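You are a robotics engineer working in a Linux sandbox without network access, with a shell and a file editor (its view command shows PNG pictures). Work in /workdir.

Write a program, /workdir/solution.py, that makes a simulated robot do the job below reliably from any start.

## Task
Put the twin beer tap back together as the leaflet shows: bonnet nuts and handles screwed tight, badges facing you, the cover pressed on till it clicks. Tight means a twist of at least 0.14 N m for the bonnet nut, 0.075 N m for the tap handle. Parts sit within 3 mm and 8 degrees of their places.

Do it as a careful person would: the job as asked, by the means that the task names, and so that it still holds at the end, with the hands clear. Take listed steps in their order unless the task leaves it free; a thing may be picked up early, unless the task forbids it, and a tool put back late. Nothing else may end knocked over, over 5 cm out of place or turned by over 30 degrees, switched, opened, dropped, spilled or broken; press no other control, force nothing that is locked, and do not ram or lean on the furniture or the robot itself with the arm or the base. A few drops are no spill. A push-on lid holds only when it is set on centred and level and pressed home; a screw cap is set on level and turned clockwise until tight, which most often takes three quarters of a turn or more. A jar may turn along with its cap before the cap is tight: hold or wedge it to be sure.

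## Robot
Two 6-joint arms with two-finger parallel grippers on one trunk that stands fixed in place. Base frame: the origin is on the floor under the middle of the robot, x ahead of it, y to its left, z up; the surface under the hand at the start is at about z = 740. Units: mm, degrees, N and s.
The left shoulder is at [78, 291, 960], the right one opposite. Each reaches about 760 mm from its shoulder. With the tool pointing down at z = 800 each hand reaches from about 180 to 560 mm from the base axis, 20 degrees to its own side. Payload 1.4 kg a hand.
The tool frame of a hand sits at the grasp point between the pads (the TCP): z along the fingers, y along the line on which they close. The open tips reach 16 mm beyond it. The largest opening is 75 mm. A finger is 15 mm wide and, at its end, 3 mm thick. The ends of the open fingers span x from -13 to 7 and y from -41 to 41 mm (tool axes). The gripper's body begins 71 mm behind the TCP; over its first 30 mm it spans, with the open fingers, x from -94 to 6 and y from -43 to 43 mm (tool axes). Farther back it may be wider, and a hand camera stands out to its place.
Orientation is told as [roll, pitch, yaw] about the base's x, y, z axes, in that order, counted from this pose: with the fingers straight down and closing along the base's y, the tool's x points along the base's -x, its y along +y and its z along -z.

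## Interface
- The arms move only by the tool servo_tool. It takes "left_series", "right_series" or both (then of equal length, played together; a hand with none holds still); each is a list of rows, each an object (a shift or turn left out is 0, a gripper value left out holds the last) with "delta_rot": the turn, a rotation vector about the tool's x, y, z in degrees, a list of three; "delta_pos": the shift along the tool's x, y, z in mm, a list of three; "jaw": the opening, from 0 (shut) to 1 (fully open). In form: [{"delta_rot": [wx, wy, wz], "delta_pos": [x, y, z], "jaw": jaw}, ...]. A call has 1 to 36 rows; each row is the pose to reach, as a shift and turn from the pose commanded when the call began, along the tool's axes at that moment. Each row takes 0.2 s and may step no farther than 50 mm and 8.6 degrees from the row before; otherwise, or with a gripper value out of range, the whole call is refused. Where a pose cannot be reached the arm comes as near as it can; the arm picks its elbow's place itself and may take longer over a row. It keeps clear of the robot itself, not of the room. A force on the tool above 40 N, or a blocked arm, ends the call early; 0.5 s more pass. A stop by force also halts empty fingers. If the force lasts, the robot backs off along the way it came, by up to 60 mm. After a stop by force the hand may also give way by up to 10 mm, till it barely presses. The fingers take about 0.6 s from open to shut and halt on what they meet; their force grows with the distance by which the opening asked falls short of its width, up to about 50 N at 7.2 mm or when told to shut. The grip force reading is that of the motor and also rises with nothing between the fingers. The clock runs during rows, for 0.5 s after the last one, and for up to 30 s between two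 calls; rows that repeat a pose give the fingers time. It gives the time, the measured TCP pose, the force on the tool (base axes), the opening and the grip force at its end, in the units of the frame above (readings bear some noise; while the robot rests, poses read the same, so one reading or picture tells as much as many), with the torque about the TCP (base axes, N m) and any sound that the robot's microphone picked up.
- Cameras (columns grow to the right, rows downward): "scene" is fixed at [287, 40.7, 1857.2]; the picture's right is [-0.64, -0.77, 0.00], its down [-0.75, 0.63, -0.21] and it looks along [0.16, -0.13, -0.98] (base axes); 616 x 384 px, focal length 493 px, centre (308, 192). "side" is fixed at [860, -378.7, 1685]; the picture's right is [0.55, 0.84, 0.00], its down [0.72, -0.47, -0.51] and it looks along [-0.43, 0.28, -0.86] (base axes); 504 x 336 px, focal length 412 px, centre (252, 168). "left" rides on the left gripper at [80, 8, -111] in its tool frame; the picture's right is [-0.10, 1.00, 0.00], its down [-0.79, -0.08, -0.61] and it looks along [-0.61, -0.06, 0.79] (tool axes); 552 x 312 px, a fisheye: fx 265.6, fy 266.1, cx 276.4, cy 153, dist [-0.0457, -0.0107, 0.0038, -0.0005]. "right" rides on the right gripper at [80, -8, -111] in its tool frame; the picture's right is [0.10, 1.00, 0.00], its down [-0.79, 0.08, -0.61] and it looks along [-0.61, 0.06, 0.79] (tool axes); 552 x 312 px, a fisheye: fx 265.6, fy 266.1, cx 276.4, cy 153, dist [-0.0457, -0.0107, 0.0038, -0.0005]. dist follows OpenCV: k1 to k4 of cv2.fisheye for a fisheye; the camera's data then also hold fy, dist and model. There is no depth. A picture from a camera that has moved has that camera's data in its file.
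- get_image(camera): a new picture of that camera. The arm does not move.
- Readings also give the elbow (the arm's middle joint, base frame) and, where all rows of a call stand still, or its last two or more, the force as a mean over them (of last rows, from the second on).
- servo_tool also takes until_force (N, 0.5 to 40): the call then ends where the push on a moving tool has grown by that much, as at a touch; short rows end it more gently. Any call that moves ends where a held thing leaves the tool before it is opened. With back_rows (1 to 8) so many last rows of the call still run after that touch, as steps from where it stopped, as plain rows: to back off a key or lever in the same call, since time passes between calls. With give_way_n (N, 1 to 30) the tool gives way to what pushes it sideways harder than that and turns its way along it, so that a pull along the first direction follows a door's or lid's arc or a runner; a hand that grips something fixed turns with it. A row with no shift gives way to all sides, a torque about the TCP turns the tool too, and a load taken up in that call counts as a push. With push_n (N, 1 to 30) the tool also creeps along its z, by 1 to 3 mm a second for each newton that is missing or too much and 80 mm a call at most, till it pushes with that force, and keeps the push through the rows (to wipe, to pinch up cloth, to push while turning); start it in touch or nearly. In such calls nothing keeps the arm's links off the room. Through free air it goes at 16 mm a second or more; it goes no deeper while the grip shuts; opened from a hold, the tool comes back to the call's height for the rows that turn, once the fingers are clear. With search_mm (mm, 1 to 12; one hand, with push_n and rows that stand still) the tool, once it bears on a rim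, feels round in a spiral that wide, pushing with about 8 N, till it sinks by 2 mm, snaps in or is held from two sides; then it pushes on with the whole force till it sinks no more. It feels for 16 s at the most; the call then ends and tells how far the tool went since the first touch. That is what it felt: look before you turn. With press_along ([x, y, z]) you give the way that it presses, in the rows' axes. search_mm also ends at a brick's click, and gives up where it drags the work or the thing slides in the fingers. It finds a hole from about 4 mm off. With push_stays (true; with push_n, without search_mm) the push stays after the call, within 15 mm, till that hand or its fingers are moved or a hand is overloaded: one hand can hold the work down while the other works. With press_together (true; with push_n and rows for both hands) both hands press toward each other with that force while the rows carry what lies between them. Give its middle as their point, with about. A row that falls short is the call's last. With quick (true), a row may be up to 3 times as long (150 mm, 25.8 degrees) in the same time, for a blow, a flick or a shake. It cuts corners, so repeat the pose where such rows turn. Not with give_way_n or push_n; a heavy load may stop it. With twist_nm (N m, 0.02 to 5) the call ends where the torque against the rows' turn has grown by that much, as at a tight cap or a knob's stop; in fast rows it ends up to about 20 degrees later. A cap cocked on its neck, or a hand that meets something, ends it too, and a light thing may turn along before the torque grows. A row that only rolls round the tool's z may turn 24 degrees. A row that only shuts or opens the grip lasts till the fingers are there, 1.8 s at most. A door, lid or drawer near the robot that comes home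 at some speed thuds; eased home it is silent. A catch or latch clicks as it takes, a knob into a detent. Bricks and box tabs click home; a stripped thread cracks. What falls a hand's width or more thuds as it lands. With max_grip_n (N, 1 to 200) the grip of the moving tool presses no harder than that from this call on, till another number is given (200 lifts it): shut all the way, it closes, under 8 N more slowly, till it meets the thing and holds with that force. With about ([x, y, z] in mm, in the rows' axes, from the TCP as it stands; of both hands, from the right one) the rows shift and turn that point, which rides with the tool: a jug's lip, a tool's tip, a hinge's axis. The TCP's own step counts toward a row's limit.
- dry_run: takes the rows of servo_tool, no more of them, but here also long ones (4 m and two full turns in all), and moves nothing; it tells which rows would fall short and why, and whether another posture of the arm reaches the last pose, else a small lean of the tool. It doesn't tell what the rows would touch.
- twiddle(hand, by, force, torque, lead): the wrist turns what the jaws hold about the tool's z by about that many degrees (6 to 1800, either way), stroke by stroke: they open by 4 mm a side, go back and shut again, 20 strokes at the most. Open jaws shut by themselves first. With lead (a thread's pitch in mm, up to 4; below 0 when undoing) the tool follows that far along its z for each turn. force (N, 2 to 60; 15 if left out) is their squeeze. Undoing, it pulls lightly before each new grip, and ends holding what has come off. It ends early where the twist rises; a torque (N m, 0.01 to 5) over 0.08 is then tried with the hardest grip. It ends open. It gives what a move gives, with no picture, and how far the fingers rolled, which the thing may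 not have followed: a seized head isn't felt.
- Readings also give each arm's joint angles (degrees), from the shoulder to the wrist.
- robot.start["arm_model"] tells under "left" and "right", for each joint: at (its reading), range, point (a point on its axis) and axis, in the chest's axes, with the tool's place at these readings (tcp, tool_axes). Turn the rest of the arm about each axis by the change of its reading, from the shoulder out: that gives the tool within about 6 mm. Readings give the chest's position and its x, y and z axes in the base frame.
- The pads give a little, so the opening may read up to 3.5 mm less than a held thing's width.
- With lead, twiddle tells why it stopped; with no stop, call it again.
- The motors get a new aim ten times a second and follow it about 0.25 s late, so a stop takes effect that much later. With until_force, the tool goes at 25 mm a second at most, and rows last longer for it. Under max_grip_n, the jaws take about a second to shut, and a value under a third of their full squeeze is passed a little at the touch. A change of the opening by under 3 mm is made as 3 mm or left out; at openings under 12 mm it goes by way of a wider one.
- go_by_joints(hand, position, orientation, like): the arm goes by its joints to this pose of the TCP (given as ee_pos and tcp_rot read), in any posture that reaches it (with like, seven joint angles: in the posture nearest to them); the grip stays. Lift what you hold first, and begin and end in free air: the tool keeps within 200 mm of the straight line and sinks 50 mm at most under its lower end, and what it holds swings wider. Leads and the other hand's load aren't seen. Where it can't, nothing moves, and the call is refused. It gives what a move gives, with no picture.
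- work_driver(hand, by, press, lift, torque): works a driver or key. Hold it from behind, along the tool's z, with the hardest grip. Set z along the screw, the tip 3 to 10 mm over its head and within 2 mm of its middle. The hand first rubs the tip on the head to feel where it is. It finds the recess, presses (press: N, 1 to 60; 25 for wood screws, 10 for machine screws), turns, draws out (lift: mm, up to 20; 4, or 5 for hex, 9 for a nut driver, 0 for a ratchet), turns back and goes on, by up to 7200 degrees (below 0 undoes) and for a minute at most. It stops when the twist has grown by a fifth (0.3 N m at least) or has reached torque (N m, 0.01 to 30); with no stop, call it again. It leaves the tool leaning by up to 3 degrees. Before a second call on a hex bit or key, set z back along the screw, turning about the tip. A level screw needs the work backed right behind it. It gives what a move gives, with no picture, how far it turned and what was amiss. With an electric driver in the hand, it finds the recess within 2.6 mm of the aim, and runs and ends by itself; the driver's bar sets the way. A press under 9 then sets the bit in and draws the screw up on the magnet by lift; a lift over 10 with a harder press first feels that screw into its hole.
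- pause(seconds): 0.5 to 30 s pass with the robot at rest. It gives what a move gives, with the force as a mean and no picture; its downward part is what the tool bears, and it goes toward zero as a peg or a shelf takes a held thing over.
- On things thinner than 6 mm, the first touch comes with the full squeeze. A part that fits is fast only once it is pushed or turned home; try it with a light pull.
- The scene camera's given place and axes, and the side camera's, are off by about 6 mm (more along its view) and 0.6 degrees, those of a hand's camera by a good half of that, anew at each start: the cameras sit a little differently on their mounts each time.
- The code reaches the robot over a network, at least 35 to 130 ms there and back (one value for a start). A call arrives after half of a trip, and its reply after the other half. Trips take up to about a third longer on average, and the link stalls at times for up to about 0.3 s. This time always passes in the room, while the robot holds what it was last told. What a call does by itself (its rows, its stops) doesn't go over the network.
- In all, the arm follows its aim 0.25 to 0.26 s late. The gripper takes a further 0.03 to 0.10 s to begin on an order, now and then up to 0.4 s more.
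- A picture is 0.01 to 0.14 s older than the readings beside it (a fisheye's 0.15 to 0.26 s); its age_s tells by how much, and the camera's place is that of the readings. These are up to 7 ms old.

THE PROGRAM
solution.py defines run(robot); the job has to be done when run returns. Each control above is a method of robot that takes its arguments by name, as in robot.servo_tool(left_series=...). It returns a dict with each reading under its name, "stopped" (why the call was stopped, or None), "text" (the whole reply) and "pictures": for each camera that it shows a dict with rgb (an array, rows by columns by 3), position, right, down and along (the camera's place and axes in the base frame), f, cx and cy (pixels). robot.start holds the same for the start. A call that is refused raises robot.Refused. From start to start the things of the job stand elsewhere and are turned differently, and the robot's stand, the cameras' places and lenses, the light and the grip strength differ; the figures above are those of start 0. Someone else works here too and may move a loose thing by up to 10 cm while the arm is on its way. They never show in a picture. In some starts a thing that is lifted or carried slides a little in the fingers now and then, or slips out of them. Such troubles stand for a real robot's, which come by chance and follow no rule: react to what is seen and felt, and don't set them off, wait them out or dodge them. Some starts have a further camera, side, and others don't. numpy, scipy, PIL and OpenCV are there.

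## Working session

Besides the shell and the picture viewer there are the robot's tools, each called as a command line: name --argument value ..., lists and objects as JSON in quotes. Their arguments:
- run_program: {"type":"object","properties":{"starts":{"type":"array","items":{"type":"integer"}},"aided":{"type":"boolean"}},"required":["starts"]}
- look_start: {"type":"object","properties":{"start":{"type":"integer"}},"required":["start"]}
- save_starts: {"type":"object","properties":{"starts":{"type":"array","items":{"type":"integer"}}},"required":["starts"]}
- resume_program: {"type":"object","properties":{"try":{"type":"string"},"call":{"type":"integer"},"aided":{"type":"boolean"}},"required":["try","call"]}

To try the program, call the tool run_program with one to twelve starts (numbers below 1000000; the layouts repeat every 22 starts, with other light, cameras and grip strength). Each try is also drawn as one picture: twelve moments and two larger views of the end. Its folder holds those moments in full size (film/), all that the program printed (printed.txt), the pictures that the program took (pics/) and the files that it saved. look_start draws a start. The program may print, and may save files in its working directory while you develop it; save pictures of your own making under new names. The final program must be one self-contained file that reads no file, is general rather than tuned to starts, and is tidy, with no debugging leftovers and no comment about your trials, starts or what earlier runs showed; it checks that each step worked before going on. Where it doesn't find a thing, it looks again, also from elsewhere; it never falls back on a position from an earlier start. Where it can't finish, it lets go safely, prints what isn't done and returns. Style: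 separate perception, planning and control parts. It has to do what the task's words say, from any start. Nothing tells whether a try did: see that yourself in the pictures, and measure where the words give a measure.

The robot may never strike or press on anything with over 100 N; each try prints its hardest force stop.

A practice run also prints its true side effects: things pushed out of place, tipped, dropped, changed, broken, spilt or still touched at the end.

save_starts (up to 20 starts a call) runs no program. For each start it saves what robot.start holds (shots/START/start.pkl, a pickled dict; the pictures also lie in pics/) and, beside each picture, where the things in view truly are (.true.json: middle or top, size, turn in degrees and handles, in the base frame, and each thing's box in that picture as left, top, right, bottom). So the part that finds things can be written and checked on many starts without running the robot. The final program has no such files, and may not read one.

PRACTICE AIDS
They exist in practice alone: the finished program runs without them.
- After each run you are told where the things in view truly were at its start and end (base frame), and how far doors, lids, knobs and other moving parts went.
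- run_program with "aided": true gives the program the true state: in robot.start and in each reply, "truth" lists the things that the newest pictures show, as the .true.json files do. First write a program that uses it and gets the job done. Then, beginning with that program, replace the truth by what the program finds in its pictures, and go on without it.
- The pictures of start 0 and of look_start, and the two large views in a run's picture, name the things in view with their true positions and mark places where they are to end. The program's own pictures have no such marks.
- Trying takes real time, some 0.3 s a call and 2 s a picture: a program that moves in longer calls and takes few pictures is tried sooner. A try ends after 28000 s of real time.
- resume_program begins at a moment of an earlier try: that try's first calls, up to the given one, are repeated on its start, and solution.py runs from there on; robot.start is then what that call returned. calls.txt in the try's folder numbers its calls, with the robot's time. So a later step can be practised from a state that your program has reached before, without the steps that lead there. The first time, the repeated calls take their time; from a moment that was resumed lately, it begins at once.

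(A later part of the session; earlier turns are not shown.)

```bash
cd /workdir && cat dev/step.sh; dev/step.sh 056_start16 'bonnet nut left' '.' 230 | head -120
```

```text
#!/bin/bash
# step.sh run 'handle left' [regex]
awk -v s="STEP $2" 'index($0,"STEP")==1{on=index($0,s)==1} on' $(ls -d /workdir/runs/$1 2>/dev/null || ls -d /workdir/runs/$1* | tail -1)/log.txt | grep -E "${3:-^[A-Z]|^direct|^to table|^from above|^gripped|^inspect}" | grep -v ^CHECK | sed -E "s/^(T [0-9]+) [a-z ]{5,6} /\1 /; s/, /,/g; s/\('lev',/(/; s/0000[0-9]+//g" | cut -c1-${4:-150}
STEP bonnet nut left
  send r 9 to [238.7,-295.4,1012.1] err [0.2,-0.9,0.8] [0.2,-0.2,0.1] F [2.2,0.3,1.5] T [-0.02,0.0,0.04] w 34.4 0.1  
  send l 10 to [408.5,91.4,844.6] err [-1.1,2.2,1.2] [-0.0,0.0,0.3] F [-0.4,1.2,1.3] T [0.03,0.0,0.05] w 34.5 0.1  
  send l 8 to [394.8,61.9,843.9] err [0.7,-0.2,0.5] [-0.3,0.1,-0.3] F [-2.2,1.9,0.6] T [-0.02,-0.04,-0.02] w 34.5 0.0  
improve left doubt 2.4 ['tap','left board','right board','left lever','right lever'] [[135.0,219.0],[45.0,74.0],[0.0,0.0],[15.0,47.0],[0.0,0.0]]
improve left doubt 2.4 ['tap','left board','right board','right lever'] [[136.0,219.0],[44.0,74.0],[0.0,0.0],[0.0,0.0]]
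improve left doubt 1.5 ['tap','left board','right board','left lever','right lever'] [[270.0,418.0],[78.0,114.0],[22.0,35.0],[0.0,0.0],[42.0,83.0]]
measure bonnet nut [(0,93,0.94,0.68),(1,82,0.94,0.68),(92,84,0.69,0.37),(89,-101,0.69,0.37),(179,-48,0.88,0.56)]
inspect bonnet nut [434.34,54.49,757.45] 0.43 0.81
Route bonn fit 1.29 ('left',40,40) [-97.0,119.0,17.0] 0
improve left doubt 4.0 ['part'] [[126.0,181.0]]
improve left doubt 2.3 ['part'] [[123.0,183.0]]
  send l 8 to [431.6,58.3,811.4] err [1.8,-0.1,-0.0] [0.1,0.0,0.7] F [-0.2,0.1,3.0] T [0.02,0.05,0.06] w 47.5 0.1  
  send l 2 to [427.6,60.4,809.3] err [-0.4,1.4,-2.1] [0.2,0.2,0.3] F [-1.2,0.3,-1.4] T [0.02,0.01,0.06] w 47.5 0.1  
  send l 2 to [430.3,59.2,811.3] err [1.2,0.9,-1.2] [0.1,-0.0,0.2] F [-0.6,0.4,-1.8] T [-0.05,-0.04,0.02] w 47.5 0.2  
improve left doubt 2.6 ['tap','left board','right board','left lever','right lever','part'] [[230.0,379.0],[32.0,58.0],[9.0,12.0],[9.0,43.0],[0.0,0.0],[132.0,196.0]]
improve left doubt 2.6 ['tap','left board','right board','right lever','part'] [[229.0,379.0],[31.0,58.0],[9.0,12.0],[0.0,0.0],[132.0,196.0]]
T 76 - fit 0.67 off [-21.8,48.4,-92.1] tilt 0 F [-1,0,-2] true -92.0 t0 e-t [0,-5,0] ([-1,1],0)
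  send l 4 to [429.1,58.3,785.8] err [0.1,0.7,0.4] [-0.2,0.1,-0.2] F [-0.6,-0.2,1.9] T [0.03,0.05,-0.02] w 47.5 0.0  
improve left doubt 1.6 ['tap','left board','right board','left lever','right lever','part'] [[121.0,196.0],[41.0,68.0],[13.0,16.0],[1.0,3.0],[0.0,0.0],[109.0,184.0]]
T 77 - fit 0.59 off [-21.7,48.3,-92.2] tilt 0 F [-1,0,2] true -92.0 t0 e-t [0,-5,0] ([-1,1],0)
  send l 3 to [428.5,58.6,770.3] err [-1.2,1.3,-0.8] [0.1,0.1,-0.3] F [-3.3,1.7,1.7] T [0.01,0.01,-0.01] w 47.5 0.0  
  send l 2 to [430.9,56.6,772.0] err [0.3,-0.4,0.6] [-0.1,-0.2,-0.5] F [-2.4,1.3,2.3] T [-0.04,-0.04,-0.04] w 47.5 0.0  
  send l 2 to [430.9,56.9,772.0] err [0.7,-0.7,1.3] [0.1,-0.2,-0.4] F [-1.5,1.2,0.7] T [-0.03,-0.04,0.01] w 47.5 0.1  
  send l 3 to [430.8,59.0,767.0] err [0.9,0.8,1.3] [0.1,-0.0,-0.1] F [0.1,0.3,2.7] T [0.03,0.05,-0.06] w 47.5 0.0  
  send l 2 to [430.1,58.2,766.7] err [0.4,0.6,1.4] [0.2,0.1,-0.1] F [-1.4,0.3,1.5] T [0.05,0.0,-0.02] w 47.5 0.1  
  send l 2 to [429.9,57.8,766.6] err [0.2,0.2,1.3] [0.1,0.2,-0.2] F [-0.7,0.3,2.2] T [0.03,0.05,0.02] w 33.1 55.8 {'max_grip_n': 200} 
gripped 33.1 34.0
  send l 5 to [428.3,58.6,805.9] err [-1.6,1.0,-3.9] [0.5,0.6,-0.1] F [0.4,-0.1,-2.7] T [-0.04,-0.02,-0.04] w 33.1 56.4  
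improve left doubt 2.4 ['part'] [[113.0,177.0]]
improve left doubt 5.8 ['part'] [[110.0,167.0]]
slide? 1 113.34 176.69 109.85 167.35 [1.78,0.1,2.85,-0.16,10.73,0.08]
improve left doubt 1.4 ['tap','left board','right board','left lever','right lever'] [[168.0,278.0],[36.0,62.0],[13.0,18.0],[2.0,6.0],[5.0,10.0]]
improve left doubt 1.4 ['tap','left board','right board','right lever'] [[168.0,278.0],[36.0,62.0],[13.0,18.0],[5.0,10.0]]
T 78 H fit 0.64 off [-22.7,49.8,-53.6] tilt 1 F [0,0,-3] true -54.0 t1 e-t [0,-5,0] ([-1,1],0)
  send l 7 to [447.3,12.2,931.7] err [-3.5,1.7,-0.9] [0.6,0.8,-0.1] F [-3.9,3.1,-2.0] T [0.03,0.08,-0.04] w 33.1 55.8  
improve left doubt 1.6 ['part'] [[126.0,177.0]]
improve left doubt 5.4 ['part'] [[126.0,177.0]]
slide? 1 125.57 176.65 125.66 176.68 [0.17,0.03,-0.11,-0.09,0.01,0.08]
improve left doubt 2.1 ['tap','left board','right board','left lever','right lever'] [[443.0,670.0],[0.0,0.0],[26.0,37.0],[58.0,110.0],[49.0,82.0]]
T 79 H fit 0.71 off [-4.4,2.4,73.1] tilt 1 F [-4,3,-2] true 73.0 t1 e-t [-1,-5,0] ([-1,1],0)
  send l 5 to [452.7,10.0,889.7] err [-1.3,1.8,-1.4] [0.5,0.5,0.0] F [1.4,-0.5,0.2] T [0.05,0.02,0.03] w 33.1 55.7  
  send l 2 to [452.7,10.1,889.5] err [-0.3,2.1,-1.8] [0.5,0.4,0.1] F [0.8,0.1,-0.8] T [0.04,-0.01,0.03] w 33.1 55.7  
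  send l 2 to [450.5,9.7,888.1] err [-1.6,1.8,-3.4] [0.6,0.6,-0.0] F [2.8,-3.0,-0.4] T [0.06,0.05,0.01] w 33.1 55.6  
improve left doubt 1.6 ['part'] [[129.0,177.0]]
improve left doubt 5.4 ['part'] [[107.0,169.0]]
slide? 1 128.81 176.67 106.94 169.19 [0.37,0.01,2.74,-0.06,6.16,-0.05]
improve left doubt 1.6 ['tap','left board','right board','left lever','right lever'] [[380.0,578.0],[0.0,0.0],[29.0,40.0],[25.0,50.0],[48.0,90.0]]
T 80 H fit 0.73 off [-0.1,0.0,28.6] tilt 0 F [3,-3,0] true 29.0 t0 e-t [0,-5,0] ([-1,1],0)
TRY lower bonnet nut 20.2 1
  send l 24 to [449.9,9.6,877.3] err [-2.2,1.7,-3.3] [0.6,0.6,-0.1] F [0.5,-0.2,-2.2] T [0.0,0.03,0.0] w 33.1 56.1  
improve left doubt 1.6 ['part'] [[111.0,169.0]]
improve left doubt 5.5 ['part'] [[98.0,159.0]]
slide? 1 111.27 168.67 98.21 159.17 [0.68,-0.27,4.19,1.75,10.24,1.89]
improve left doubt 5.4 ['tap','left board','right board','left lever','right lever'] [[365.0,571.0],[0.0,0.0],[29.0,42.0],[17.0,33.0],[44.0,92.0]]
T 81 H fit 0.66 off [-1.4,-0.8,18.7] tilt 0 F [0,0,-2] true 19.0 t0 e-t [0,-5,0] ([-1,1],1)
  send l 2 to [450.3,9.6,871.9] err [-2.3,1.4,0.4] [0.5,0.5,-0.0] F [0.6,0.5,0.6] T [0.02,0.05,0.01] w 33.1 56.4  
  send l 2 to [450.6,9.2,870.3] err [-2.5,0.8,0.2] [0.6,0.5,-0.1] F [0.0,-0.8,0.2] T [0.03,0.04,0.02] w 33.1 56.0  
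improve left doubt 1.6 ['part'] [[118.0,173.0]]
improve left doubt 5.4 ['part'] [[106.0,167.0]]
slide? 1 117.53 172.64 105.8 167.17 [1.14,-0.1,3.56,0.56,10.31,0.58]
improve left doubt 0.8 ['tap','left board','right board','left lever','right lever'] [[348.0,539.0],[0.0,0.0],[29.0,43.0],[26.0,41.0],[48.0,94.0]]
T 82 H fit 0.68 off [-0.6,-1.3,12.1] tilt 0 F [0,-1,0] true 12.0 t0 e-t [0,-5,0] ([-1,1],0)
  send l 2 to [450.7,9.9,869.4] err [-2.6,1.1,-0.1] [0.6,0.5,-0.1] F [0.6,-0.5,0.5] T [0.04,0.05,0.01] w 33.1 55.7  
improve left doubt 1.6 ['part'] [[113.0,170.0]]
improve left doubt 5.5 ['part'] [[114.0,169.0]]
slide? 1 112.92 169.64 113.71 169.5 [-0.74,-0.09,0.85,-0.12,-0.15,0.1]
improve left doubt 0.5 ['tap','left board','right board','left lever','right lever'] [[349.0,536.0],[0.0,0.0],[29.0,42.0],[22.0,43.0],[49.0,94.0]]
T 83 H fit 0.67 off [-1.1,-0.8,10.3] tilt 0 F [1,0,0] true 10.0 t0 e-t [0,-5,0] ([-1,1],0)
  send l 2 to [450.9,10.8,867.8] err [-2.7,1.8,-1.5] [0.5,0.4,-0.0] F [-4.4,3.4,-1.5] T [0.01,-0.03,-0.01] w 33.1 56.9  
improve left doubt 1.6 ['part'] [[116.0,170.0]]
improve left doubt 5.5 ['part'] [[116.0,170.0]]
slide? 1 115.54 169.64 115.65 169.54 [-0.57,-0.03,0.71,-0.13,-0.1,0.11]
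improve left doubt 0.4 ['tap','left board','right board','left lever','right lever'] [[346.0,527.0],[0.0,0.0],[28.0,42.0],[21.0,45.0],[45.0,94.0]]
T 84 H fit 0.68 off [-0.4,0.3,9.1] tilt 0 F [-4,3,-2] true 9.0 t0 e-t [0,-5,0] ([-1,1],0)
TRY lower bonnet nut 2.2 1
  send l 24 to [455.6,7.0,864.7] err [2.1,-1.7,3.5] [-0.5,-0.4,-0.1] F [-1.8,1.8,1.8] T [-0.02,0.01,0.0] w 33.1 56.2  
improve left doubt 1.7 ['part'] [[105.0,165.0]]
improve left doubt 5.5 ['part'] [[106.0,165.0]]
slide? 1 105.34 165.49 106.15 165.48 [-0.46,-0.18,0.72,0.09,-0.26,-0.05]
improve left doubt 5.5 ['tap','left board','right board','left lever','right lever'] [[344.0,540.0],[0.0,0.0],[29.0,41.0],[24.0,49.0],[43.0,98.0]]
T 85 H fit 0.64 off [5.2,-3.6,6.4] tilt 2 F [-2,2,2] true 6.0 t2 e-t [0,-5,0] ([-1,1],4)
TRY lower bonnet nut 2.2 4
  send l 24 to [455.3,6.4,864.4] err [1.9,-2.3,6.2] [-0.8,-1.0,-0.2] F [-5.7,2.8,6.5] T [0.08,0.04,-0.03] w 33.1 55.7  
improve left doubt 1.6 ['part'] [[104.0,158.0]]
improve left doubt 5.5 ['part'] [[106.0,158.0]]
slide? 1 104.32 158.21 106.1 158.04 [-0.86,-0.13,1.07,0.12,-0.26,-0.09]
improve left doubt 5.4 ['tap','left board','right board','left lever','right lever'] [[348.0,529.0],[0.0,0.0],[28.0,40.0],[24.0,51.0],[43.0,98.0]]
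T 86 H fit 0.66 off [5.6,-3.6,6.5] tilt 2 F [-6,3,6] true 6.0 t2 e-t [-1,-4,0] ([-1,0],4)
TRY lower bonnet nut 2.2 7
  send l 24 to [457.0,6.4,863.8] err [3.5,-2.3,8.6] [-0.7,-0.7,-0.1] F [-3.8,3.1,11.8] T [0.1,0.12,-0.01] w 33.1 56.3  
improve left doubt 1.6 ['part'] [[96.0,153.0]]
improve left doubt 5.5 ['part'] [[98.0,151.0]]
slide? 1 96.07 152.66 97.92 150.64 [0.49,-0.01,-0.28,0.09,1.99,0.41]
improve left doubt 5.6 ['tap','left board','right board','left lever','right lever'] [[353.0,559.0],[0.0,0.0],[29.0,40.0],[12.0,56.0],[41.0,99.0]]
improve left doubt 5.4 ['tap','left board','right board','right lever'] [[353.0,557.0],[0.0,0.0],[29.0,40.0],[41.0,99.0]]
T 87 H fit 0.63 off [6.5,-4.8,5.6] tilt 2 F [-4,3,12] true 6.0 t0 e-t [0,-5,0] ([-1,0],6)
TRY lower bonnet nut 2.2 7
  send l 24 to [457.1,5.4,864.1] err [3.8,-3.3,8.8] [-1.3,-1.0,-0.4] F [-7.3,4.6,11.9] T [0.01,-0.01,-0.04] w 33.1 56.2  
improve left doubt 1.5 ['part'] [[89.0,152.0]]
improve left doubt 5.4 ['part'] [[93.0,148.0]]
slide? 1 89.24 151.87 92.84 147.67 [1.15,0.07,-0.89,0.19,3.21,0.81]
improve left doubt 5.6 ['tap','left board','right board','left lever','right lever'] [[359.0,569.0],[0.0,0.0],[29.0,40.0],[16.0,64.0],[45.0,101.0]]
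improve left doubt 5.5 ['tap','left board','right board','right lever'] [[360.0,569.0],[0.0,0.0],[29.0,40.0],[45.0,101.0]]
T 88 H fit 0.59 off [6.9,-5.2,5.6] tilt 2 F [-7,5,12] true 6.0 t1 e-t [1,-5,0] ([-1,0],7)
  send l 2 to [456.5,7.4,858.6] err [2.8,-1.6,3.4] [-0.8,-0.5,-0.2] F [-0.6,1.6,1.0] T [-0.02,-0.02,-0.03] w 48.1 0.0 {'max_grip_n': 200} 
  send l 9 to [460.1,5.6,938.3] err [0.6,1.0,-0.4] [0.3,-0.1,0.2] F [5.4,-4.5,0.3] T [0.03,0.05,-0.01] w 48.1 0.1  
improve left doubt 3.0 ['tap','left board','right board','left lever','right lever','part'] [[349.0,546.0],[0.0,0.0],[26.0,36.0],[26.0,64.0],[51.0,84.0],[104.0,154.0]]
T 89 - fit 0.67 off [5.6,-5.0,4.9] tilt 2 F [5,-4,0] true 4.0 t4 e-t [1,-5,-1] ([4,0],8)
from above 1.17 right 120 20.0
  send l 12 to [241.1,284.1,1007.6] err [0.8,0.0,-1.5] [-0.1,-0.2,-0.4] F [2.8,-1.6,2.3] T [-0.01,-0.04,-0.03] w 48.1 0.2  
  send r 15 to [456.6,3.9,906.9] err [-0.3,1.8,1.7] [-0.2,-0.1,-0.4] F [-6.7,-4.6,-1.8] T [0.0,-0.01,-0.03] w 45.4 0.0  
  send r 2 to [455.4,0.6,896.2] err [-1.6,0.4,-2.2] [-0.4,0.3,-0.4] F [6.5,4.3,1.0] T [-0.03,0.01,-0.03] w 45.4 0.0  
  send r 2 to [457.7,2.3,901.5] err [-0.0,1.4,1.1] [-0.0,-0.1,-0.4] F [-5.4,-3.6,-2.2] T [0.01,0.01,-0.06] w 45.4 0.1  
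improve right doubt 3.0 ['tap','left board','right board','left lever','right lever','part'] [[131.0,197.0],[38.0,57.0],[0.0,0.0],[14.0,59.0],[0.0,0.0],[137.0,206.0]]
improve right doubt 3.0 ['tap','left board','right board','right lever','part'] [[131.0,197.0],[38.0,57.0],[0.0,0.0],[0.0,0.0],[137.0,208.0]]
T 90 - fit 0.66 off [4.5,-3.5,5.2] tilt 4 F [-5,-4,-2] true 4.0 t4 e-t [0,-4,0] ([4,0],8)
  send r 4 to [457.7,2.0,877.4] err [0.5,1.3,2.5] [-0.1,-0.5,-0.2] F [-0.8,-0.8,1.1] T [-0.01,0.02,-0.05] w 45.4 0.0  
  send r 2 to [457.5,1.6,874.6] err [0.7,0.9,0.9] [-0.1,-0.4,-0.1] F [2.8,2.5,2.0] T [-0.07,0.01,-0.03] w 45.4 0.0  
improve right doubt 2.0 ['tap','left board','right board','left lever','right lever','part'] [[182.0,277.0],[28.0,39.0],[0.0,0.0],[29.0,56.0],[0.0,0.0],[36.0,180.0]]
```

```bash
cd /workdir && cat src/r_carry.py src/p_arm.py
```

```text
# ----------------------------------------------------------------------------
# Control: taking a part, carrying it and setting it in place
# ----------------------------------------------------------------------------

DRAG_PUSH = 5.0


class Carry:
    """One part on its way, from the grasp to the release. Heights are those of its foot over its place."""

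    FEELING = [(0, 0), (0, 0), (-1.2, 0), (1.2, 0), (0, 1), (0, -1), (-2.4, 0), (2.4, 0), (-1.2, -1), (1.2, 1),
               (-1.2, 1), (1.2, -1), (-3.6, 0), (3.6, 0)]

    def __init__(self, cell, part, route, fussy):
        self.cell, self.survey, self.arm = cell, cell.survey, cell.arms[route.pick.side]
        self.least_fit = 0.46 if fussy and part.kind is not LEVER else 0.4
        self.part, self.kind, self.pick, self.place = part, part.kind, route.pick, route.place
        self.target = self.survey.pose("tap").inv @ self.place.tool @ self.place.grasp.pose.inv
        self.lever, self.follow = None, 0.0

    @property
    def pose(self):
        return self.survey.pose("part")

    @property
    def holding(self):
        return self.survey.holder is not None and self.arm.width > self.pick.grasp.width - 4.5

    def look(self, fresh=False, unseen=0.0):
        """Takes a picture and fits the part and the fixed things to it; gives the part's fit, or `unseen`."""
        survey, picture, clutter = self.survey, self.cell.picture(self.arm.side), self.cell.clutter(self.part)
        if not survey.holder:
            fits = survey.improve(picture, survey.known + ["part"], clutter)
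        elif self.holding:
            fits = {"part": survey.check_hold(picture, fresh), **survey.improve(picture, survey.known, clutter)}
        else:
            raise Trouble("the %s slipped out of the fingers" % self.kind.name)
        snap(picture, self.survey, fits, self.kind)  # DBG
        rep(self)  # DBG
        return fits.get("part", unseen)

    def approach(self, pictures):
        """Brings the open fingers round the part, checking on the way that it is still there."""
        arm, survey, pick, part = self.arm, self.survey, self.pick, self.part
        frame = pick.tool @ pick.grasp.pose.inv
        if part.kind not in LOOSE_KINDS:
            survey.follow(part.kind.shape, frame, [2, 2, 0.5, 2, 2, 2])
        else:
            survey.follow(part.kind.shape, frame, [3, 3, 0.4, 1, 1, 6] if part.still else [3, 3, 2, 5, 5, 5])
        for picture in pictures:
            survey.improve(picture, ["part"], self.cell.clutter(part))
        self.cell.park(self.cell.other(arm))
        arm.travel(arm.joints_for(pick.tool.shifted(pick.access)), self.cell.room(arm), pick.opening)
        for share in (1.0, 0.4):
            arm.move((self.pose @ pick.grasp.pose).shifted(share * pick.access), within=3)
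            if self.look(unseen=1.0) < self.least_fit:
                raise Trouble("the %s is no longer where it was" % part.kind.name)
        tool = self.pose @ pick.grasp.pose
        arm.move(tool.shifted(0.1 * pick.access), within=1.0)
        arm.move(tool, within=1.2, step=3)
        return tool

    def drag(self, pictures):
        """Presses the shut fingertips on the part and draws it over the table; gives the place where it should be now."""
        arm, shift = self.arm, self.place.tool.p - self.pick.tool.p
        tool, tip = self.approach(pictures), SHUT_TIPS.mean(0)
        line = [tool.shifted(share * shift) for share in (0, 0, *np.linspace(0, 1, 30), 1)]
        arm.send([arm.aim_for(pose, -DRAG_PUSH * UP, pose(tip)) for pose in line])
        arm.glide(line[-1].shifted(self.place.access))
        self.survey.strained(arm.side, 1)
        self.part.match = 0.5
        return self.pose.shifted(shift)

    def take(self, pictures):
        arm, survey, grasp, kind = self.arm, self.survey, self.pick.grasp, self.kind
        tool = self.approach(pictures)
        arm.grip(0)
        dbg("gripped", arm.width, grasp.width)  # DBG
        if not -3.0 < arm.width - grasp.width < 2.5:
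            arm.grip(self.pick.opening)
            arm.glide(tool.shifted(self.pick.access))
            raise Trouble("the fingers missed the %s" % kind.name)
        self.cell.parts.remove(self.part)
        survey.hand_over(arm.side)
        survey.loosen_grip([1, 3, 1, 5, 4, 4] if kind is BADGE else [0.5, 3, 0.5, 3, 1, 3])
        survey.observe(lambda x: nudged_pose(survey.part_pose, survey.state("part", x))(grasp.centred)[:, 1],
                       [0.3] * len(grasp.centred))
        heights = np.linspace(0, kind.height, 5)
        arm.load = placed(np.array([(0, 0, z, kind.radius + 1) for z in heights]), survey.held)
        for offset in self.pick.legs:
            arm.glide(tool.shifted(offset))
        if self.look(fresh=True) < self.least_fit - 0.05:
            raise Trouble("the %s lies askew in the fingers" % kind.name)

    def tool_for(self, pose):
        """The pose of the tool that gives the held part this one."""
        held = self.survey.held
        if self.kind not in LOOSE_KINDS:
            return pose @ held.inv
        R = swing(self.place.tool.R @ held.axis, pose.axis) @ self.place.tool.R
        return Pose(pose.p - R @ held.p, R)

    @property
    def seat(self):
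        return self.survey.pose("tap") @ self.target

    @property
    def height(self):
        return self.pose.p[2] - self.seat.p[2]

    def station(self, height, ahead=0.0, tilt=0.0, across=0.0):
        """The part's pose near its place; `ahead` is away from the hand's camera, and a tilt lowers the near edge."""
        onward = unit((self.place.tool.axis - self.place.tool.R[:, 0]) * [1, 1, 0])
        sideways = cross(UP, onward)
        shift = height * UP + ahead * onward + across * sideways
        if self.follow:
            shift[:2] += self.follow * (self.survey.pose(self.lever)((0, 0, LEVER.height)) - self.seat.p)[:2]
        return self.seat.shifted(shift).turned(rotation(-tilt * sideways))

    def bring(self):
        self.arm.travel(self.arm.joints_for(self.tool_for(self.station(self.place.rise))), self.cell.room(self.arm))
        self.look()

    def hover(self, *station, within=1.2):
        """Holds the part at a station in free air, looking until the pictures agree."""
        for _ in range(3):
            self.arm.move(self.tool_for(self.station(*station)))
            self.look()
            if norm((self.pose.p - self.station(*station).p) * [1, 1, 0.4]) < within:
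                break

    def stroke(self, keys):
        """Runs through (rows, pose of the part, downward push) in one go, and looks where the part has got to."""
        aims = [self.arm.aim]
        for rows, pose, push in keys:
            start, goal = aims[-1], self.arm.aim_for(self.tool_for(pose), -push * UP, pose.p)
            aims += [start.toward(goal, (k + 1) / rows) for k in range(rows)]
        self.arm.send(aims[1:])
        self.survey.strained(self.arm.side, 2)
        self.look()

    def drag_in(self, edge, tilt, lead, across, sway=3.0, pull=4.0):
        """Sets the part down tilted and a little too far, and drags it back, swaying, till its low edge is caught."""
        self.hover(edge + 5, lead, tilt, across, within=2.0)
        keys = [(4, self.station(edge - 3, lead, tilt, across), 0.0)]
        for k, share in enumerate(np.minimum(np.arange(1, 9) / 6, 1)):
            keys.append((2, self.station(edge - 3 - share, lead - (lead + pull) * share, tilt, sway * (-1) ** k), 3 * share))
        for k, share in enumerate(np.linspace(1, 0, 7)):
            keys.append((2, self.station(edge - 4, -pull * share, tilt * max(0, 1.2 * share - 0.2), sway * share * (-1) ** k), 3.0))
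        self.stroke(keys)

    def work_down(self, height, sway=2.0, rows=24, ahead=0.0, across=0.0):
        """Lowers the part to this height while circling, so that it finds its way past edges."""
        start, keys = self.height, []
        for k in range(1, rows + 1):
            x, y, _ = circle(6)[k % 6] * sway * min(1.0, (rows - k) / 6)
            keys.append((1, self.station(start + (height - start) * min(1.0, 1.5 * k / rows), ahead + x, 0, across + y), 0.0))
        self.stroke(keys)

    def lift_to(self, height):
        self.arm.glide(self.tool_for(self.station(height)), step=3)
        self.survey.strained(self.arm.side, 1)

    def pass_edge(self, edge, ahead, across):
        """Tries to get the part's foot past an edge at this height; tells whether it did."""
        tilt = ENTRY_TILTS.get(self.kind)
        past = edge - (2.3 if tilt else 4.0)
        dbg("TRY edge", self.kind.name, ahead, across)  # DBG
        if tilt:
            self.drag_in(edge, tilt, 1.5 + ahead, across)
        else:
            self.hover(edge + 3, ahead, 0, across, within=1.0)
            self.work_down(edge - 5.5, 1.5, 18, ahead, across)
        if self.height > past and (self.height < edge - 0.8 or self.kind is LEVER):
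            self.work_down(max(edge - 8, -1), 1.5, 18)
        return self.height < past

    def lower(self, height, slack):
        """Works the part down till it is within `slack` of this height, or will go no farther."""
        for deeper, sway in ((1, 2), (4, 3), (7, 3), (7, 4)):
            dbg("TRY lower", self.kind.name, height, deeper)  # DBG
            self.work_down(height - deeper, sway)
            if self.height < height + slack:
                break

    def insert(self, side):
        """Sets the part on its seat or on the start of its thread, feeling for the way ever farther from the likely one."""
        kind = self.kind
        edge, self.lever = ENTRY_HEIGHTS[kind] - SEAT_HEIGHTS[kind], side + " lever"
        for ahead, across in self.FEELING:
            self.follow = {FRICTION_RING: 1.0, NUT: 0.5, HANDLE: 1.0}.get(kind, 0.0)
            if kind is NUT:
                self.hover(edge - kind.height + 7, ahead, 0, across)
                self.lower(edge - kind.height - 4, 3.0)
                entered = self.height < edge - kind.height - 1
            else:
                entered = self.pass_edge(edge, ahead, across)
            if entered:
                self.follow = 0.0
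                if kind is NUT:
                    self.hover(THREAD_LENGTH + 6)
                if kind not in (COVER, SEAT_RING):
                    self.lower({NUT: THREAD_LENGTH - 2, HANDLE: THREAD_LENGTH, FRICTION_RING: 2.0}.get(kind, 0.0), 2.5 + 0.5 * (kind is NUT))
                if self.height < (edge - 9 if kind is FRICTION_RING else TOO_HIGH[kind] + 2):
                    return
            self.lift_to(edge + 8 - kind.height * (kind is NUT))
        raise Trouble("the %s does not go into its place" % kind.name)

    def set_down(self):
        """Lowers the part on to the table."""
        self.hover(6.0, within=2.5)
        self.arm.glide(self.tool_for(self.station(0.5)), step=3)

    def lay_down(self):
        """Takes the part to a free spot on the table, or back, in the attitude in which it was found; gives that place."""
        arm, held, room = self.arm, self.survey.held, self.cell.room(self.arm)
        if norm((self.pose.p - self.seat.p)[:2]) < 30:
            arm.glide(arm.pose.shifted(UP * max(0.0, self.place.rise - self.height)))
        reach, options = Reach(self.survey, arm.side, room), [(6.0, self.pick.tool.shifted(2 * UP))]
        for spot, turn in itertools.product(free_spots(self.survey, room, self.kind, arm.side), range(0, 360, 20)):
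            R = rz(turn) @ self.pick.tool.R
            lowest = (held(np.concatenate(self.kind.shape.hulls)) @ R.T)[:, 2].min()
            tool = Pose(spot + UP * max(2 - lowest, FINGER_TIP + 3), R)
            options.append((reach.along(tool, [45 * UP], arm.width + 12) + reach.posture(tool), tool))
        for cost, tool in sorted(options, key=first)[:8]:
            if cost < np.inf:
                with suppress(Trouble):
                    arm.travel(arm.joints_for(tool.shifted(45 * UP)), room)
                    arm.glide(tool, step=6)
                    break
            if not self.holding:
                break
        return self.pose.p

    def release(self):
        """Opens the fingers and draws the hand away."""
        arm, tool = self.arm, self.arm.pose
        self.survey.hand_over(None)
        arm.grip(self.place.opening)
        arm.load = np.zeros((0, 4))
        upright_handle = self.kind is HANDLE and self.pose.axis[2] > 0.7
        arm.glide(tool.shifted(-50 * tool.axis if upright_handle else self.place.access))
        self.survey.strained(arm.side, 1)
        self.survey.loosen("part", [1, 1, 1.5, 3, 3, 3])


# ----------------------------------------------------------------------------
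# Control: one arm
# ----------------------------------------------------------------------------

class Trouble(Exception):
    """A step did not work out."""


class NoWay(Trouble):
    """No free path leads there; nothing has moved."""


class Astray(Trouble):
    """The part that was let go over its seat is not on it."""


class Hopeless(Trouble):
    """Another try would not help."""


class Arm:
    """Moves one arm to true poses, by way of the survey's estimate of its errors."""

    STIFFNESS = np.array([320.0, 320.0, 320.0, 18.0, 17.0, 17.0])

    def __init__(self, robot, side, survey):
        self.robot, self.side, self.survey = robot, side, survey
        self.read(robot.start)
        self.aim = self.reading
        self.load, self.lag = np.zeros((0, 4)), np.zeros(6)

    def read(self, reply):
        roll, pitch, yaw = reply[self.side + "_tcp_rot"]
        self.reply = reply
        self.reading = Pose(reply[self.side + "_ee_pos"], rz(yaw) @ ry(pitch) @ rx(roll) @ TOOL_DOWN)
        self.joints = inverse(self.reading, self.side)
        self.width = float(reply[self.side + "_grip_width"])
        self.force = np.array(reply[self.side + "_ft_force"], float)
        self.torque = np.array(reply[self.side + "_ft_torque"], float)
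        self.survey.moved(self.side, self.joints)

    @property
    def pose(self):
        return self.survey.tool(self.side, self.joints)

    def heard(self, sound):
        return any(sound in line for line in self.reply["text"].splitlines() if "heard" in line)

    def balls(self, joints=None, width=None):
        """Balls round the arm, the hand and its load when the joints read like this."""
        joints = self.joints if joints is None else joints
        hand = np.concatenate([finger_balls(self.width if width is None else width), palm_balls(self.side), self.load])
        return np.concatenate([placed(hand, self.survey.tool(self.side, joints)), link_balls(joints, self.side)[1]])

    def body(self):
        return np.concatenate([self.balls(), upper_arm_balls(self.joints, self.side)])

    def send(self, aims, opening=None, **options):
        """Runs through poses as the arm reads them; tells why it stopped early, if it did."""
        count = math.ceil(max(norm(aims[0].p - self.aim.p) / 45, norm(turn_of(aims[0].R @ self.aim.R.T)) / 8))
        aims = [self.aim.toward(aims[0], k / count) for k in range(1, count)] + list(aims)
        rows = [{"delta_pos": self.aim.inv(aim.p).tolist(), "delta_rot": turn_of(self.aim.R.T @ aim.R).tolist()}
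                for aim in aims]
        if opening is not None:
            rows[0]["jaw"] = min(1.0, opening / 75.0)
        self.read(self.robot.servo_tool(**{self.side + "_series": rows}, **options))
        stopped = self.reply["stopped"] or ("out of reach" if "out of reach" in self.reply["text"] else None)
        self.aim, self.lag = (self.reading, np.zeros(6)) if stopped else (aims[-1], self.lag)
        trace(self, aims, opening, options)  # DBG
        return stopped

    def travel(self, goal, room, opening=None):
        """Goes through free air to the pose where the joints read `goal`."""
        hand = np.concatenate([finger_balls(max(self.width, opening or 0)), palm_balls(self.side), self.load])

        def gap_at(joints):
            balls = np.concatenate([placed(hand, self.survey.tool(self.side, joints)), link_balls(joints, self.side)[1]])
            return min(room.gap(balls), (balls[:, 2] - balls[:, 3]).min() - TABLE - NUT.height + 10)

        corners = find_path(self.joints, goal, gap_at, self.side, 22.0) or find_path(self.joints, goal, gap_at, self.side, 9.0)
        if corners is None:
            raise NoWay("there is no free way for the %s hand" % self.side)
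        aims, last = [], self.aim
        for a, b in zip(corners, corners[1:]):
            steps = [forward(joints, self.side) for joints in between(a, b, 5)]
            for pose, following in zip(steps, steps[1:] + [None]):
                if following is None or norm(following.p - last.p) > 40 or norm(turn_of(following.R @ last.R.T)) > 7.5:
                    aims.append(last := pose)
        aims.append(last)
        for start in range(0, len(aims), 36):
            if self.send(aims[start:start + 36], opening):
                raise Trouble("the %s hand was stopped on its way" % self.side)
        self.lag = self.measured_lag()

    def joints_for(self, pose):
        joints = self.survey.joints_for(self.side, pose)
        if joint_room(joints) < -1:
            raise Trouble("the %s hand cannot reach that far" % self.side)
        return joints

    def aim_for(self, pose, push=None, point=None):
        """What to command so that the tool has this pose and, as its joints give, pushes so at a point."""
        joints = self.joints_for(pose)
        if push is not None:
            levers = jacobian(joints, self.side, pose.inv(point))[:3] * math.degrees(1e-3)
            joints = joints + np.degrees(levers.T @ push / self.STIFFNESS)
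        return forward(joints - self.lag, self.side)

    def glide(self, pose, step=12.0, opening=None, **options):
        """Goes to a pose in a straight line, by `step` millimetres a row."""
        goal = self.aim_for(pose)
        count = max(norm(goal.p - self.aim.p) / step, norm(turn_of(goal.R @ self.aim.R.T)) / 6, 1)
        count = min(math.ceil(count), 35)
        aims = [self.aim.toward(goal, (k + 1) / count) for k in range(count)]
        return self.send(aims + [goal], opening, **options)

    def measured_lag(self):
        return self.joints - inverse(self.aim, self.side)

    def move(self, pose, within=2.0, step=12.0):
        """Glides to a pose through free air and makes up for what the joints lag behind."""
        lag, miss = self.lag, np.zeros(3)
        for _ in range(3):
            stopped, before, miss = self.glide(pose, step), miss, self.pose.p - pose.p
            if stopped or norm(miss) > 6 and miss @ before > 0.7 * before @ before > 25:
                self.lag = lag
                self.glide(self.pose)
                raise Trouble("the %s hand met something" % self.side)
            self.lag = self.lag + (self.measured_lag() - self.lag) * (1.0 if norm(miss) > 5 and miss @ before >= 0 else 0.5)
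            if norm(miss) < within:
                break

    def grip(self, opening, force=200):
        self.send([self.aim] * 2, opening, max_grip_n=force)

    def back_off(self):
        """Lets go of whatever the fingers squeeze, and lifts a low hand a little."""
        self.load = np.zeros((0, 4))
        if self.reply[self.side + "_finger_force"] > 5:
            self.grip(self.width + 12)
        higher = self.pose.shifted(25 * UP)
        if higher.p[2] < TABLE + 260 and joint_room(self.survey.joints_for(self.side, higher)) > 0:
            self.glide(higher)

    def picture(self):
        picture = Picture(self.side, self.robot.get_image(camera=self.side)["pictures"][self.side])
        picture.joints, picture.width = self.joints, self.width
        self.survey.mounts.setdefault(self.side, self.reading.inv @ picture.given)
        self.survey.place(picture)
        for s in (1, -1):
            corners = [corner for level in FINGER_LEVELS for corner in finger_corners(level, self.width, s)]
            picture.cover(picture.tool(corners), 3)
        picture.cover(picture.tool(grid(np.linspace(-94, 8, 5), np.linspace(-60, 60, 9), -62)), 3)
        return picture
```

```bash
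cd /workdir && cat src/b_models.py src/s_fasten.py; cat dev/show.py; grep -n "def rep" -A28 dev/dbg.py
```

```text
# ----------------------------------------------------------------------------
# Models: the tap, the boards, the parts and the hands (mm)
# ----------------------------------------------------------------------------

TABLE, PLATE_TOP, BOARD_TOP = 740.0, 6.0, 10.0
NECK_X, TAP_Y, NECK_TOP, BOSS_TOP, SOCKET_TOP = -75.0, 70.0, 98.0, 102.8, 102.2


def on_table(x, y, yaw):
    return Pose((x, y, TABLE), rz(yaw))


def tap_shape():
    """The bare tap. Its frame lies on the table under the brass boss; the spouts point along -x."""
    pieces = [Box((-56, -110, 0), (40, 110, PLATE_TOP - 0.4), 6, top_only=True),
              Turned([(0, -105), (19.9, -105), (23.8, -101), (23.8, 101), (19.9, 105), (0, 105)],
                     Pose((0, 0, 61.8), rx(90)), 5, smooth=(1, 4)),
              Turned([(21.7, 77), (21.7, 95.7), (17.2, 95.7)]),
              Turned([(17.2, 95.7), (17.2, BOSS_TOP), (0, BOSS_TOP)], step=2)]
    for s in (1, -1):
        y = s * TAP_Y
        barrel, neck = Pose((0, y, 61.8), ry(90)), Pose((NECK_X, y, 0))
        pieces += [Box((-20, s * 28.5, PLATE_TOP - 0.4), (20, s * 43.7, 47)),
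                   Box((-8.9, y - 11.6, 62), (8.9, y + 11.6, SOCKET_TOP), 2.5),
                   Box((-3.4, y - 6.6, SOCKET_TOP - 1), (3.4, y + 6.6, SOCKET_TOP), 2, solid=False, top_only=True),
                   Turned([(0, -39.2), (15, -39.2), (17.6, -36.6), (17.6, -10), (0, -10)], barrel, 4, smooth=(1,)),
                   Turned([(0, -101), (10.2, -101), (13.4, -97.8), (13.4, -10), (0, -10)], barrel, 3),
                   rod(6.5, -133, -100, barrel, step=None), rod(6, 14.6, 50, Pose((-127.2, y, 0)), step=4),
                   Turned([(12.3, 62), (12.3, 88.5), (0, 88.5)], neck, smooth=(1,)),
                   Turned([(12.3, 88.5), (12.8, 88.5), (12.8, NECK_TOP), (9.4, NECK_TOP), (9.4, 95)], neck, 2)]
    return Shape(*pieces)


def board_shape(s):
    """A parts board; s is 1 for the one on the left. The blocks stand on the far side, +x."""
    return Shape(Box((-75, -115, 0), (75, 115, BOARD_TOP), 7), Box((27, -14, BOARD_TOP), (53, 14, 38)),
                 Box((33.5, -75 * s - 15, BOARD_TOP), (46.5, -75 * s + 15, 26)),
                 rod(3, BOARD_TOP, 20, Pose((40, 75 * s, 0)), step=None))


TAP = tap_shape()
BOARDS = {"left": board_shape(1), "right": board_shape(-1)}
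LEAFLET_FACE = Fixed(Shape(Box((0, -212, -2), (305, 212, 0), 5, top_only=True)), Pose(R=ry(-60)))
LEAFLET = np.array([(x, y, z) for x, z in ((-4, 0), (150, 270), (190, 270), (190, 0)) for y in (-218, 218)])

OWN, OTHER, UNSURE, MIRROR = 1, -1, 0, 2


class Kind:
    """A kind of part. Its frame lies at its foot, with z along its axis."""

    either_way = False

    def __init__(self, name, shape, radius, height):
        self.name, self.shape, self.radius, self.height = name, shape, radius, height


class LooseKind(Kind):
    """A turned part that may lie anywhere. `looks` tells how each stretch of its profile shows `colour`."""

    def __init__(self, name, profile, looks, colour, count, smooth=(), either_way=False):
        body = Turned(profile, step=1.5, smooth=smooth)
        super().__init__(name, Shape(body), *body.profile.max(0))
        self.body, self.colour, self.count, self.either_way = body, colour, count, either_way
        self.spread = max(7.0, self.height / 5)
        step, patches = math.sqrt(self.radius * (self.radius + self.height) / 22), []
        for start, run, (outward, upward), look in zip(body.profile, body.runs, body.normals, looks):
            rows = max(1, round(norm(run) / step))
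            for r, z in start + run * ((np.arange(rows) + 0.5) / rows)[:, None]:
                ring = circle(max(6, round(2 * np.pi * r / step)))
                area = 2 * np.pi * r * norm(run) / rows / len(ring)
                patches += [np.r_[way * r + UP * (z - self.height / 2), way * outward + UP * upward, area, look] for way in ring]
        patches = np.array(patches, np.float32)
        self.points, self.normals, self.areas, self.looks = patches[:, :3], patches[:, 3:6], patches[:, 6], patches[:, 7]

    def radius_at(self, z):
        outer = self.body.profile[self.body.profile[:, 0] > 0.6 * self.radius]
        return float(np.interp(z, outer[:, 1], outer[:, 0]))


COVER = LooseKind("cover", [(0, 0), (21.8, 0), (21.8, 10.8), (18.8, 14), (0, 14)], [OWN] * 4, "grey", 1)
SEAT_RING = LooseKind("seat ring", [(0, 0), (5.3, 0), (8.9, 0), (8.9, 11.8), (5.3, 11.8), (0, 11.8)],
                      [UNSURE, OWN, OWN, OWN, UNSURE], "white", 2, either_way=True)
FRICTION_RING = LooseKind("friction ring", [(0, 0), (7.3, 0), (10.3, 0), (10.3, 8.5), (4.3, 8.5), (0, 8.5)],
                          [UNSURE, OWN, OWN, OWN, UNSURE], "red", 2)
NUT = LooseKind("bonnet nut", [(0, 0), (13.7, 0), (17, 0), (17, 32.8), (15, 35), (5, 35), (0, 35)],
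                [OWN, MIRROR, MIRROR, MIRROR, MIRROR, UNSURE], "grey", 2)
HANDLE = LooseKind("handle", [(0, 0), (4.3, 0), (8.15, 0), (8.15, 16.5), (7.6, 16.5), (11.25, 81), (7, 85), (0, 86)],
                   [UNSURE, UNSURE, OTHER, UNSURE, OWN, OWN, OWN], "black", 2, smooth=(4, 5, 6))
LOOSE_KINDS = (COVER, SEAT_RING, FRICTION_RING, NUT, HANDLE)
LEVER = Kind("ball lever", Shape(Box((-5, -2.2, 0), (5, 2.2, 25), 1.5),
                                 Turned([(0, 24), (6, 24), (7, 28), (9, 28), (9, 32), (3.5, 32), (3.5, 60), (3.9, 60), (3.9, 71), (3, 72),
                                         (0, 72)], step=1.5, smooth=(1, 2, 6, 7, 8))), 9, 72)
BADGE = Kind("badge", Shape(Box((-2.5, -6, 0), (2.5, 6, 18), 1.0),
                            rod(25, -4, 4, Pose((0, 0, 42), ry(90)), step=2.0)), 25, 67)


def racked(kind, side):
    """Where a lever or a badge stands on its board."""
    return Pose((40, 0, 12)) if kind is LEVER else Pose((40, -75 * sign_of(side), BOARD_TOP))


SEAT_HEIGHTS = {COVER: 96.0, SEAT_RING: 93.2, LEVER: 79.2, FRICTION_RING: 113.8, NUT: 92.0, HANDLE: 139.0, BADGE: 86.5}
STEM_TOP, BALL = SEAT_HEIGHTS[LEVER] + LEVER.height, np.array([0.0, 0.0, 29.0])
ENTRY_HEIGHTS = {COVER: BOSS_TOP, SEAT_RING: NECK_TOP, LEVER: SEAT_HEIGHTS[SEAT_RING] + SEAT_RING.height,
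                 FRICTION_RING: STEM_TOP, NUT: STEM_TOP, HANDLE: STEM_TOP, BADGE: SOCKET_TOP}
TOO_HIGH = {COVER: 4.0, SEAT_RING: 3.0, LEVER: 3.0, FRICTION_RING: 5.0, NUT: 8.0, HANDLE: 9.0, BADGE: 3.0}
ENTRY_TILTS = {COVER: -5.0, SEAT_RING: 8.0, LEVER: 8.0}
THREAD_LENGTH, THREAD_PITCH, LEVER_PLAY = 4.2, 1.4, 14.0


def seat_of(kind, side):
    """Where a part belongs, in the tap's frame."""
    y = 0.0 if kind is COVER else TAP_Y * sign_of(side)
    return Pose((0.0 if kind in (COVER, BADGE) else NECK_X, y, SEAT_HEIGHTS[kind]))


@lru_cache
def stand(margin):
    """The solids of the robot's own trunk and shoulders, grown by a margin."""
    shoulders = [rod(72 + margin, -100, 55 + margin, Pose(shoulder(side)), step=None).solids[0] for side in SIDES]
    return Box((-400, -440 - margin, 0), (160 + margin, 440 + margin, 865 + margin), None).solids + shoulders


FINGER_TIP, PADS = 16.3, np.array([0.0, 0.0, 9.0])
FINGER_BACK = np.array([[5.9, 3.3, 16.3], [6.0, 3.9, 10.4], [6.2, 5.3, 2.4], [6.3, 6.5, -5.6], [6.5, 8.1, -13.6],
                        [6.7, 12.1, -23.6], [6.9, 16.0, -33.6], [7.1, 19.9, -43.6]])
FINGER_SLOPE = np.array([[-6.2, -0.4, 10.4], [-15.5, 0.0, 2.4], [-24.8, 0.5, -8.6], [-37.4, 1.3, -23.6],
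                         [-50.2, 2.0, -38.6]])
FINGER_LEVELS = np.array([[16.3, -4.0, 6.0, 3.3], [2.4, -15.5, 6.2, 5.3], [-13.6, -29.0, 6.5, 8.1],
                          [-43.6, -55.0, 7.0, 20.0], [-71.0, -85.0, 7.0, 25.0]])


def finger_outline(width):
    """Edge points and tangents of both fingers that show in the hand's own camera."""
    lines = []
    for chain in (FINGER_BACK, FINGER_SLOPE, np.array([[5.9, 0.0, FINGER_TIP], [5.9, 3.0, FINGER_TIP]])):
        for s in (1, -1):
            corners = (chain + [0, width / 2, 0]) * [1, s, 1]
            lines += [line_points(a, b, min(2.0, norm(b - a) / 3)) for a, b in zip(corners, corners[1:])]
    return [np.concatenate(part) for part in zip(*lines)]


def finger_corners(level, width, s):
    z, slope, back, thick = level
    return [(x, s * (width / 2 + y), z) for x, y in ((slope, 0), (back, 0), (back, thick), (slope, 0.6 * thick))]


def hand_solids(width):
    """The fingers and the palm in the tool frame."""
    solids = Box((-94, -50, -101), (8, 50, -69)).solids
    for s in (1, -1):
        for a, b in zip(FINGER_LEVELS, FINGER_LEVELS[1:]):
            solids.append(hull_planes(np.array(finger_corners(a, width, s) + finger_corners(b, width, s))))
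    return solids


# ----------------------------------------------------------------------------
# Control: pressing and screwing
# ----------------------------------------------------------------------------

class Fastening:
    """A hand that comes from above to a part which already sits on the tap."""

    def __init__(self, cell, kind, side):
        self.cell, self.survey, self.kind, self.side = cell, cell.survey, kind, side
        self.arm = self.R = self.pinch = self.grip_height = self.sweep = None

    @property
    def seat(self):
        return self.survey.pose("tap") @ seat_of(self.kind, self.side)

    def tool(self, height, turn=0.0):
        """The tool's pose at a part that is this high over its seat."""
        return Pose(self.seat((0, 0, self.grip_height + height)), rz(turn) @ self.R) @ Pose(-self.pinch)

    def look(self):
        picture = self.cell.picture(self.arm.side)
        fits = self.survey.improve(picture, self.survey.known + ["part"], self.cell.clutter())
        snap(picture, self.survey, fits, self.kind)  # DBG
        rep(self)  # DBG
        return fits.get("part", 0.0)

    def come(self, grip_height, pinch, opening, sweeps):
        """Chooses the hand, its pose and the width of its strokes, and brings it to just above the part."""
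        cell, survey = self.cell, self.survey
        self.grip_height, self.pinch = grip_height, pinch
        room, place = cell.room_to_plan(), self.seat((0, 0, grip_height))
        options = [(cost + 0.4 * rank, tool, arm, sweep) for rank, sweep in enumerate(sweeps) for arm in cell.usable
                   for cost, tool in [Reach(survey, arm.side, room).from_above(place, pinch, opening, sweep)]]
        cost, tool, self.arm, self.sweep = min(options, key=first)
        dbg("from above", cost, self.arm.side, self.sweep, tool and angle(tool.axis, -UP))  # DBG
        if cost == np.inf:
            raise Hopeless("no hand can come to the %s from above" % self.kind.name)
        self.R = tool.R
        cell.park(cell.other(self.arm))
        cell.setbacks.append((self.arm.side, tool))
        room = Room(survey.solids() + cell.clutter() + self.kind.shape.at(survey.pose("part")), cell.other(self.arm).body())
        self.arm.travel(self.arm.joints_for(self.tool(45, self.sweep / 2)), room, opening)
        for height in (40, 15):
            self.arm.move(self.tool(height, self.sweep / 2))
            fit = self.look()
        if fit < 0.4:
            raise Astray("the %s is not on its place" % self.kind.name)

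    def press(self):
        """Presses on the part with shut fingertips till it clicks."""
        self.come(self.kind.height, np.array([1.0, 0.0, FINGER_TIP]), 0, [0])
        arm = self.arm
        for spot in (np.zeros(3), *(9 * circle(3))):
            arm.move(self.tool(7).shifted(spot), within=1.2)
            arm.glide(self.tool(0).shifted(spot), step=2)
            top, clicked = self.seat((0, 0, self.grip_height)) + spot, False
            for force in (4, 8, 12, 16, 20, 24, 28, 32):
                aim = arm.aim_for(self.tool(0).shifted(spot), -force * UP, top)
                stopped = arm.send([arm.aim.toward(aim, share) for share in (0.4, 0.8, 1.0)])
                clicked = arm.heard("snap") or arm.heard("click")
                if clicked or stopped:
                    break
            arm.glide(self.tool(0).shifted(spot), step=6)
            arm.glide(self.tool(20).shifted(spot))
            self.survey.strained(arm.side, 1)
            if clicked:
                return
        raise Trouble("the %s did not click" % self.kind.name)

    def arc(self, start, end, height, sink=0.0):
        shares = np.linspace(0, 1, math.ceil(abs(end - start) / 7) + 1)
        return [self.arm.aim_for(self.tool(height - sink * share, start + share * (end - start))) for share in shares]

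    @property
    def turn(self):
        """How far the tool stands turned from the middle of its stroke."""
        return turn_of(self.arm.pose.R @ self.R.T)[2]

    def screw(self):
        """Turns the part clockwise, stroke by stroke, till it resists with well over the twist that is asked."""
        grip_height, width, force = (21, 33.0, 30) if self.kind is NUT else (70, 22.5, 24)
        opening = width + 12
        self.come(grip_height, DEEP_PINCH, opening, (120, 90, 60, 36))
        arm, half = self.arm, self.sweep / 2
        turned, running, tight = 0.0, [], False
        arm.move(self.tool(THREAD_LENGTH, half), within=1.5)
        while not tight and turned < 2200:
            height = max(0.0, THREAD_LENGTH - THREAD_PITCH * turned / 360)
            arm.grip(0, force)
            if abs(arm.width - width) > 3:
                break
            stopped = arm.send(self.arc(half, -half, height, 1.5), twist_nm=0.2)
            turned += half - self.turn
            usual = np.median(running) if len(running) > 2 else 0.08
            running.append(arm.torque[2])
            dbg("STROKE", turned, arm.torque[2], arm.width, bool(stopped))  # DBG
            if stopped or arm.torque[2] > usual + 0.12:
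                trials = 1 if turned > 0.85 * 360 * THREAD_LENGTH / THREAD_PITCH else 2
                tight = all(self.resists(height, opening, force, usual + 0.15) for _ in range(trials))
            self.go_back(half, height, opening)
            if len(running) % 3 == 0:
                self.survey.loosen("part", [0.3, 0.3, 1.5, 1, 1, 1])
                self.look()
        arm.glide(self.tool(45, half))
        if not tight:
            raise Trouble("the %s did not come tight" % self.kind.name)
        return turned

    def go_back(self, end, height, opening):
        start = self.turn
        self.arm.grip(opening)
        self.arm.send(self.arc(start, end, height))

    def resists(self, height, opening, force, torque):
        """Takes a new grip and turns in short steps; tells whether the part held against this torque."""
        arm, half = self.arm, self.sweep / 2
        self.go_back(half, height, opening)
        arm.grip(0, force)
        felt = []
        for start in np.arange(half, max(-half, half - 54), -9.0):
            arm.send(self.arc(start, start - 9, height))
            felt.append(arm.torque[2])
            if len(felt) > 2 and min(felt[-2:]) > torque:
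                break
        dbg("RESISTS", np.array(felt), torque)  # DBG
        if max(felt) > torque and self.kind is HANDLE:
            arm.send(self.arc(self.turn, self.turn + LEVER_PLAY, height))
        return max(felt) > torque
from lib import *
# show.py [run prefix|-] [first] [last] [cols]
a=sys.argv[1:]+['-','1','999','4'][len(sys.argv)-1:]
f=(glob.glob('/workdir/runs/'+a[0]) or sorted(glob.glob('/workdir/runs/'+('' if a[0]=='-' else a[0])+'*')))[-1]
ims=[np.array(Image.open(n)) for n in sorted(glob.glob(f+'/s_*.png')) if (int(n[-7:-4]) in map(int,a[1].split(',')) if ',' in a[1] else int(a[1])<=int(n[-7:-4])<=int(a[2]))][-12:]
sheet(ims,min(int(a[3]),len(ims)),'/workdir/v/a.png')
66:def rep(K):
67-    C = K.cell; S = C.survey; P = S.pose('part'); mid = P((0, 0, K.kind.height / 2)); t = true_of(C, K.kind, mid); off = S.pose('tap').R.T @ (P.p - K.seat.p)
68-    dbg('T', SNAP[0], K.kind.name[:6], 'H' if S.holder else '-', 'fit %.2f' % LAST[0].get('part', 0), 'off', off.round(1), 'tilt', round(angle(P.axis, UP)), 'F', K.arm.force.round(0).astype(int),
69-        *(('true', round(t['foot_top_z'][0] - K.seat.p[2], 1), 't%d' % t['tilt'], 'e-t', (mid - t['centre']).round(0).astype(int)) if t['centre'] else ()),
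70-        *[('lev', S.state(n).round(0).astype(int).tolist(), true_of(C, LEVER, S.pose(n).p).get('tilt')) for n in S.known if 'lever' in n and norm(S.pose(n).p - K.seat.p) < 70])
```

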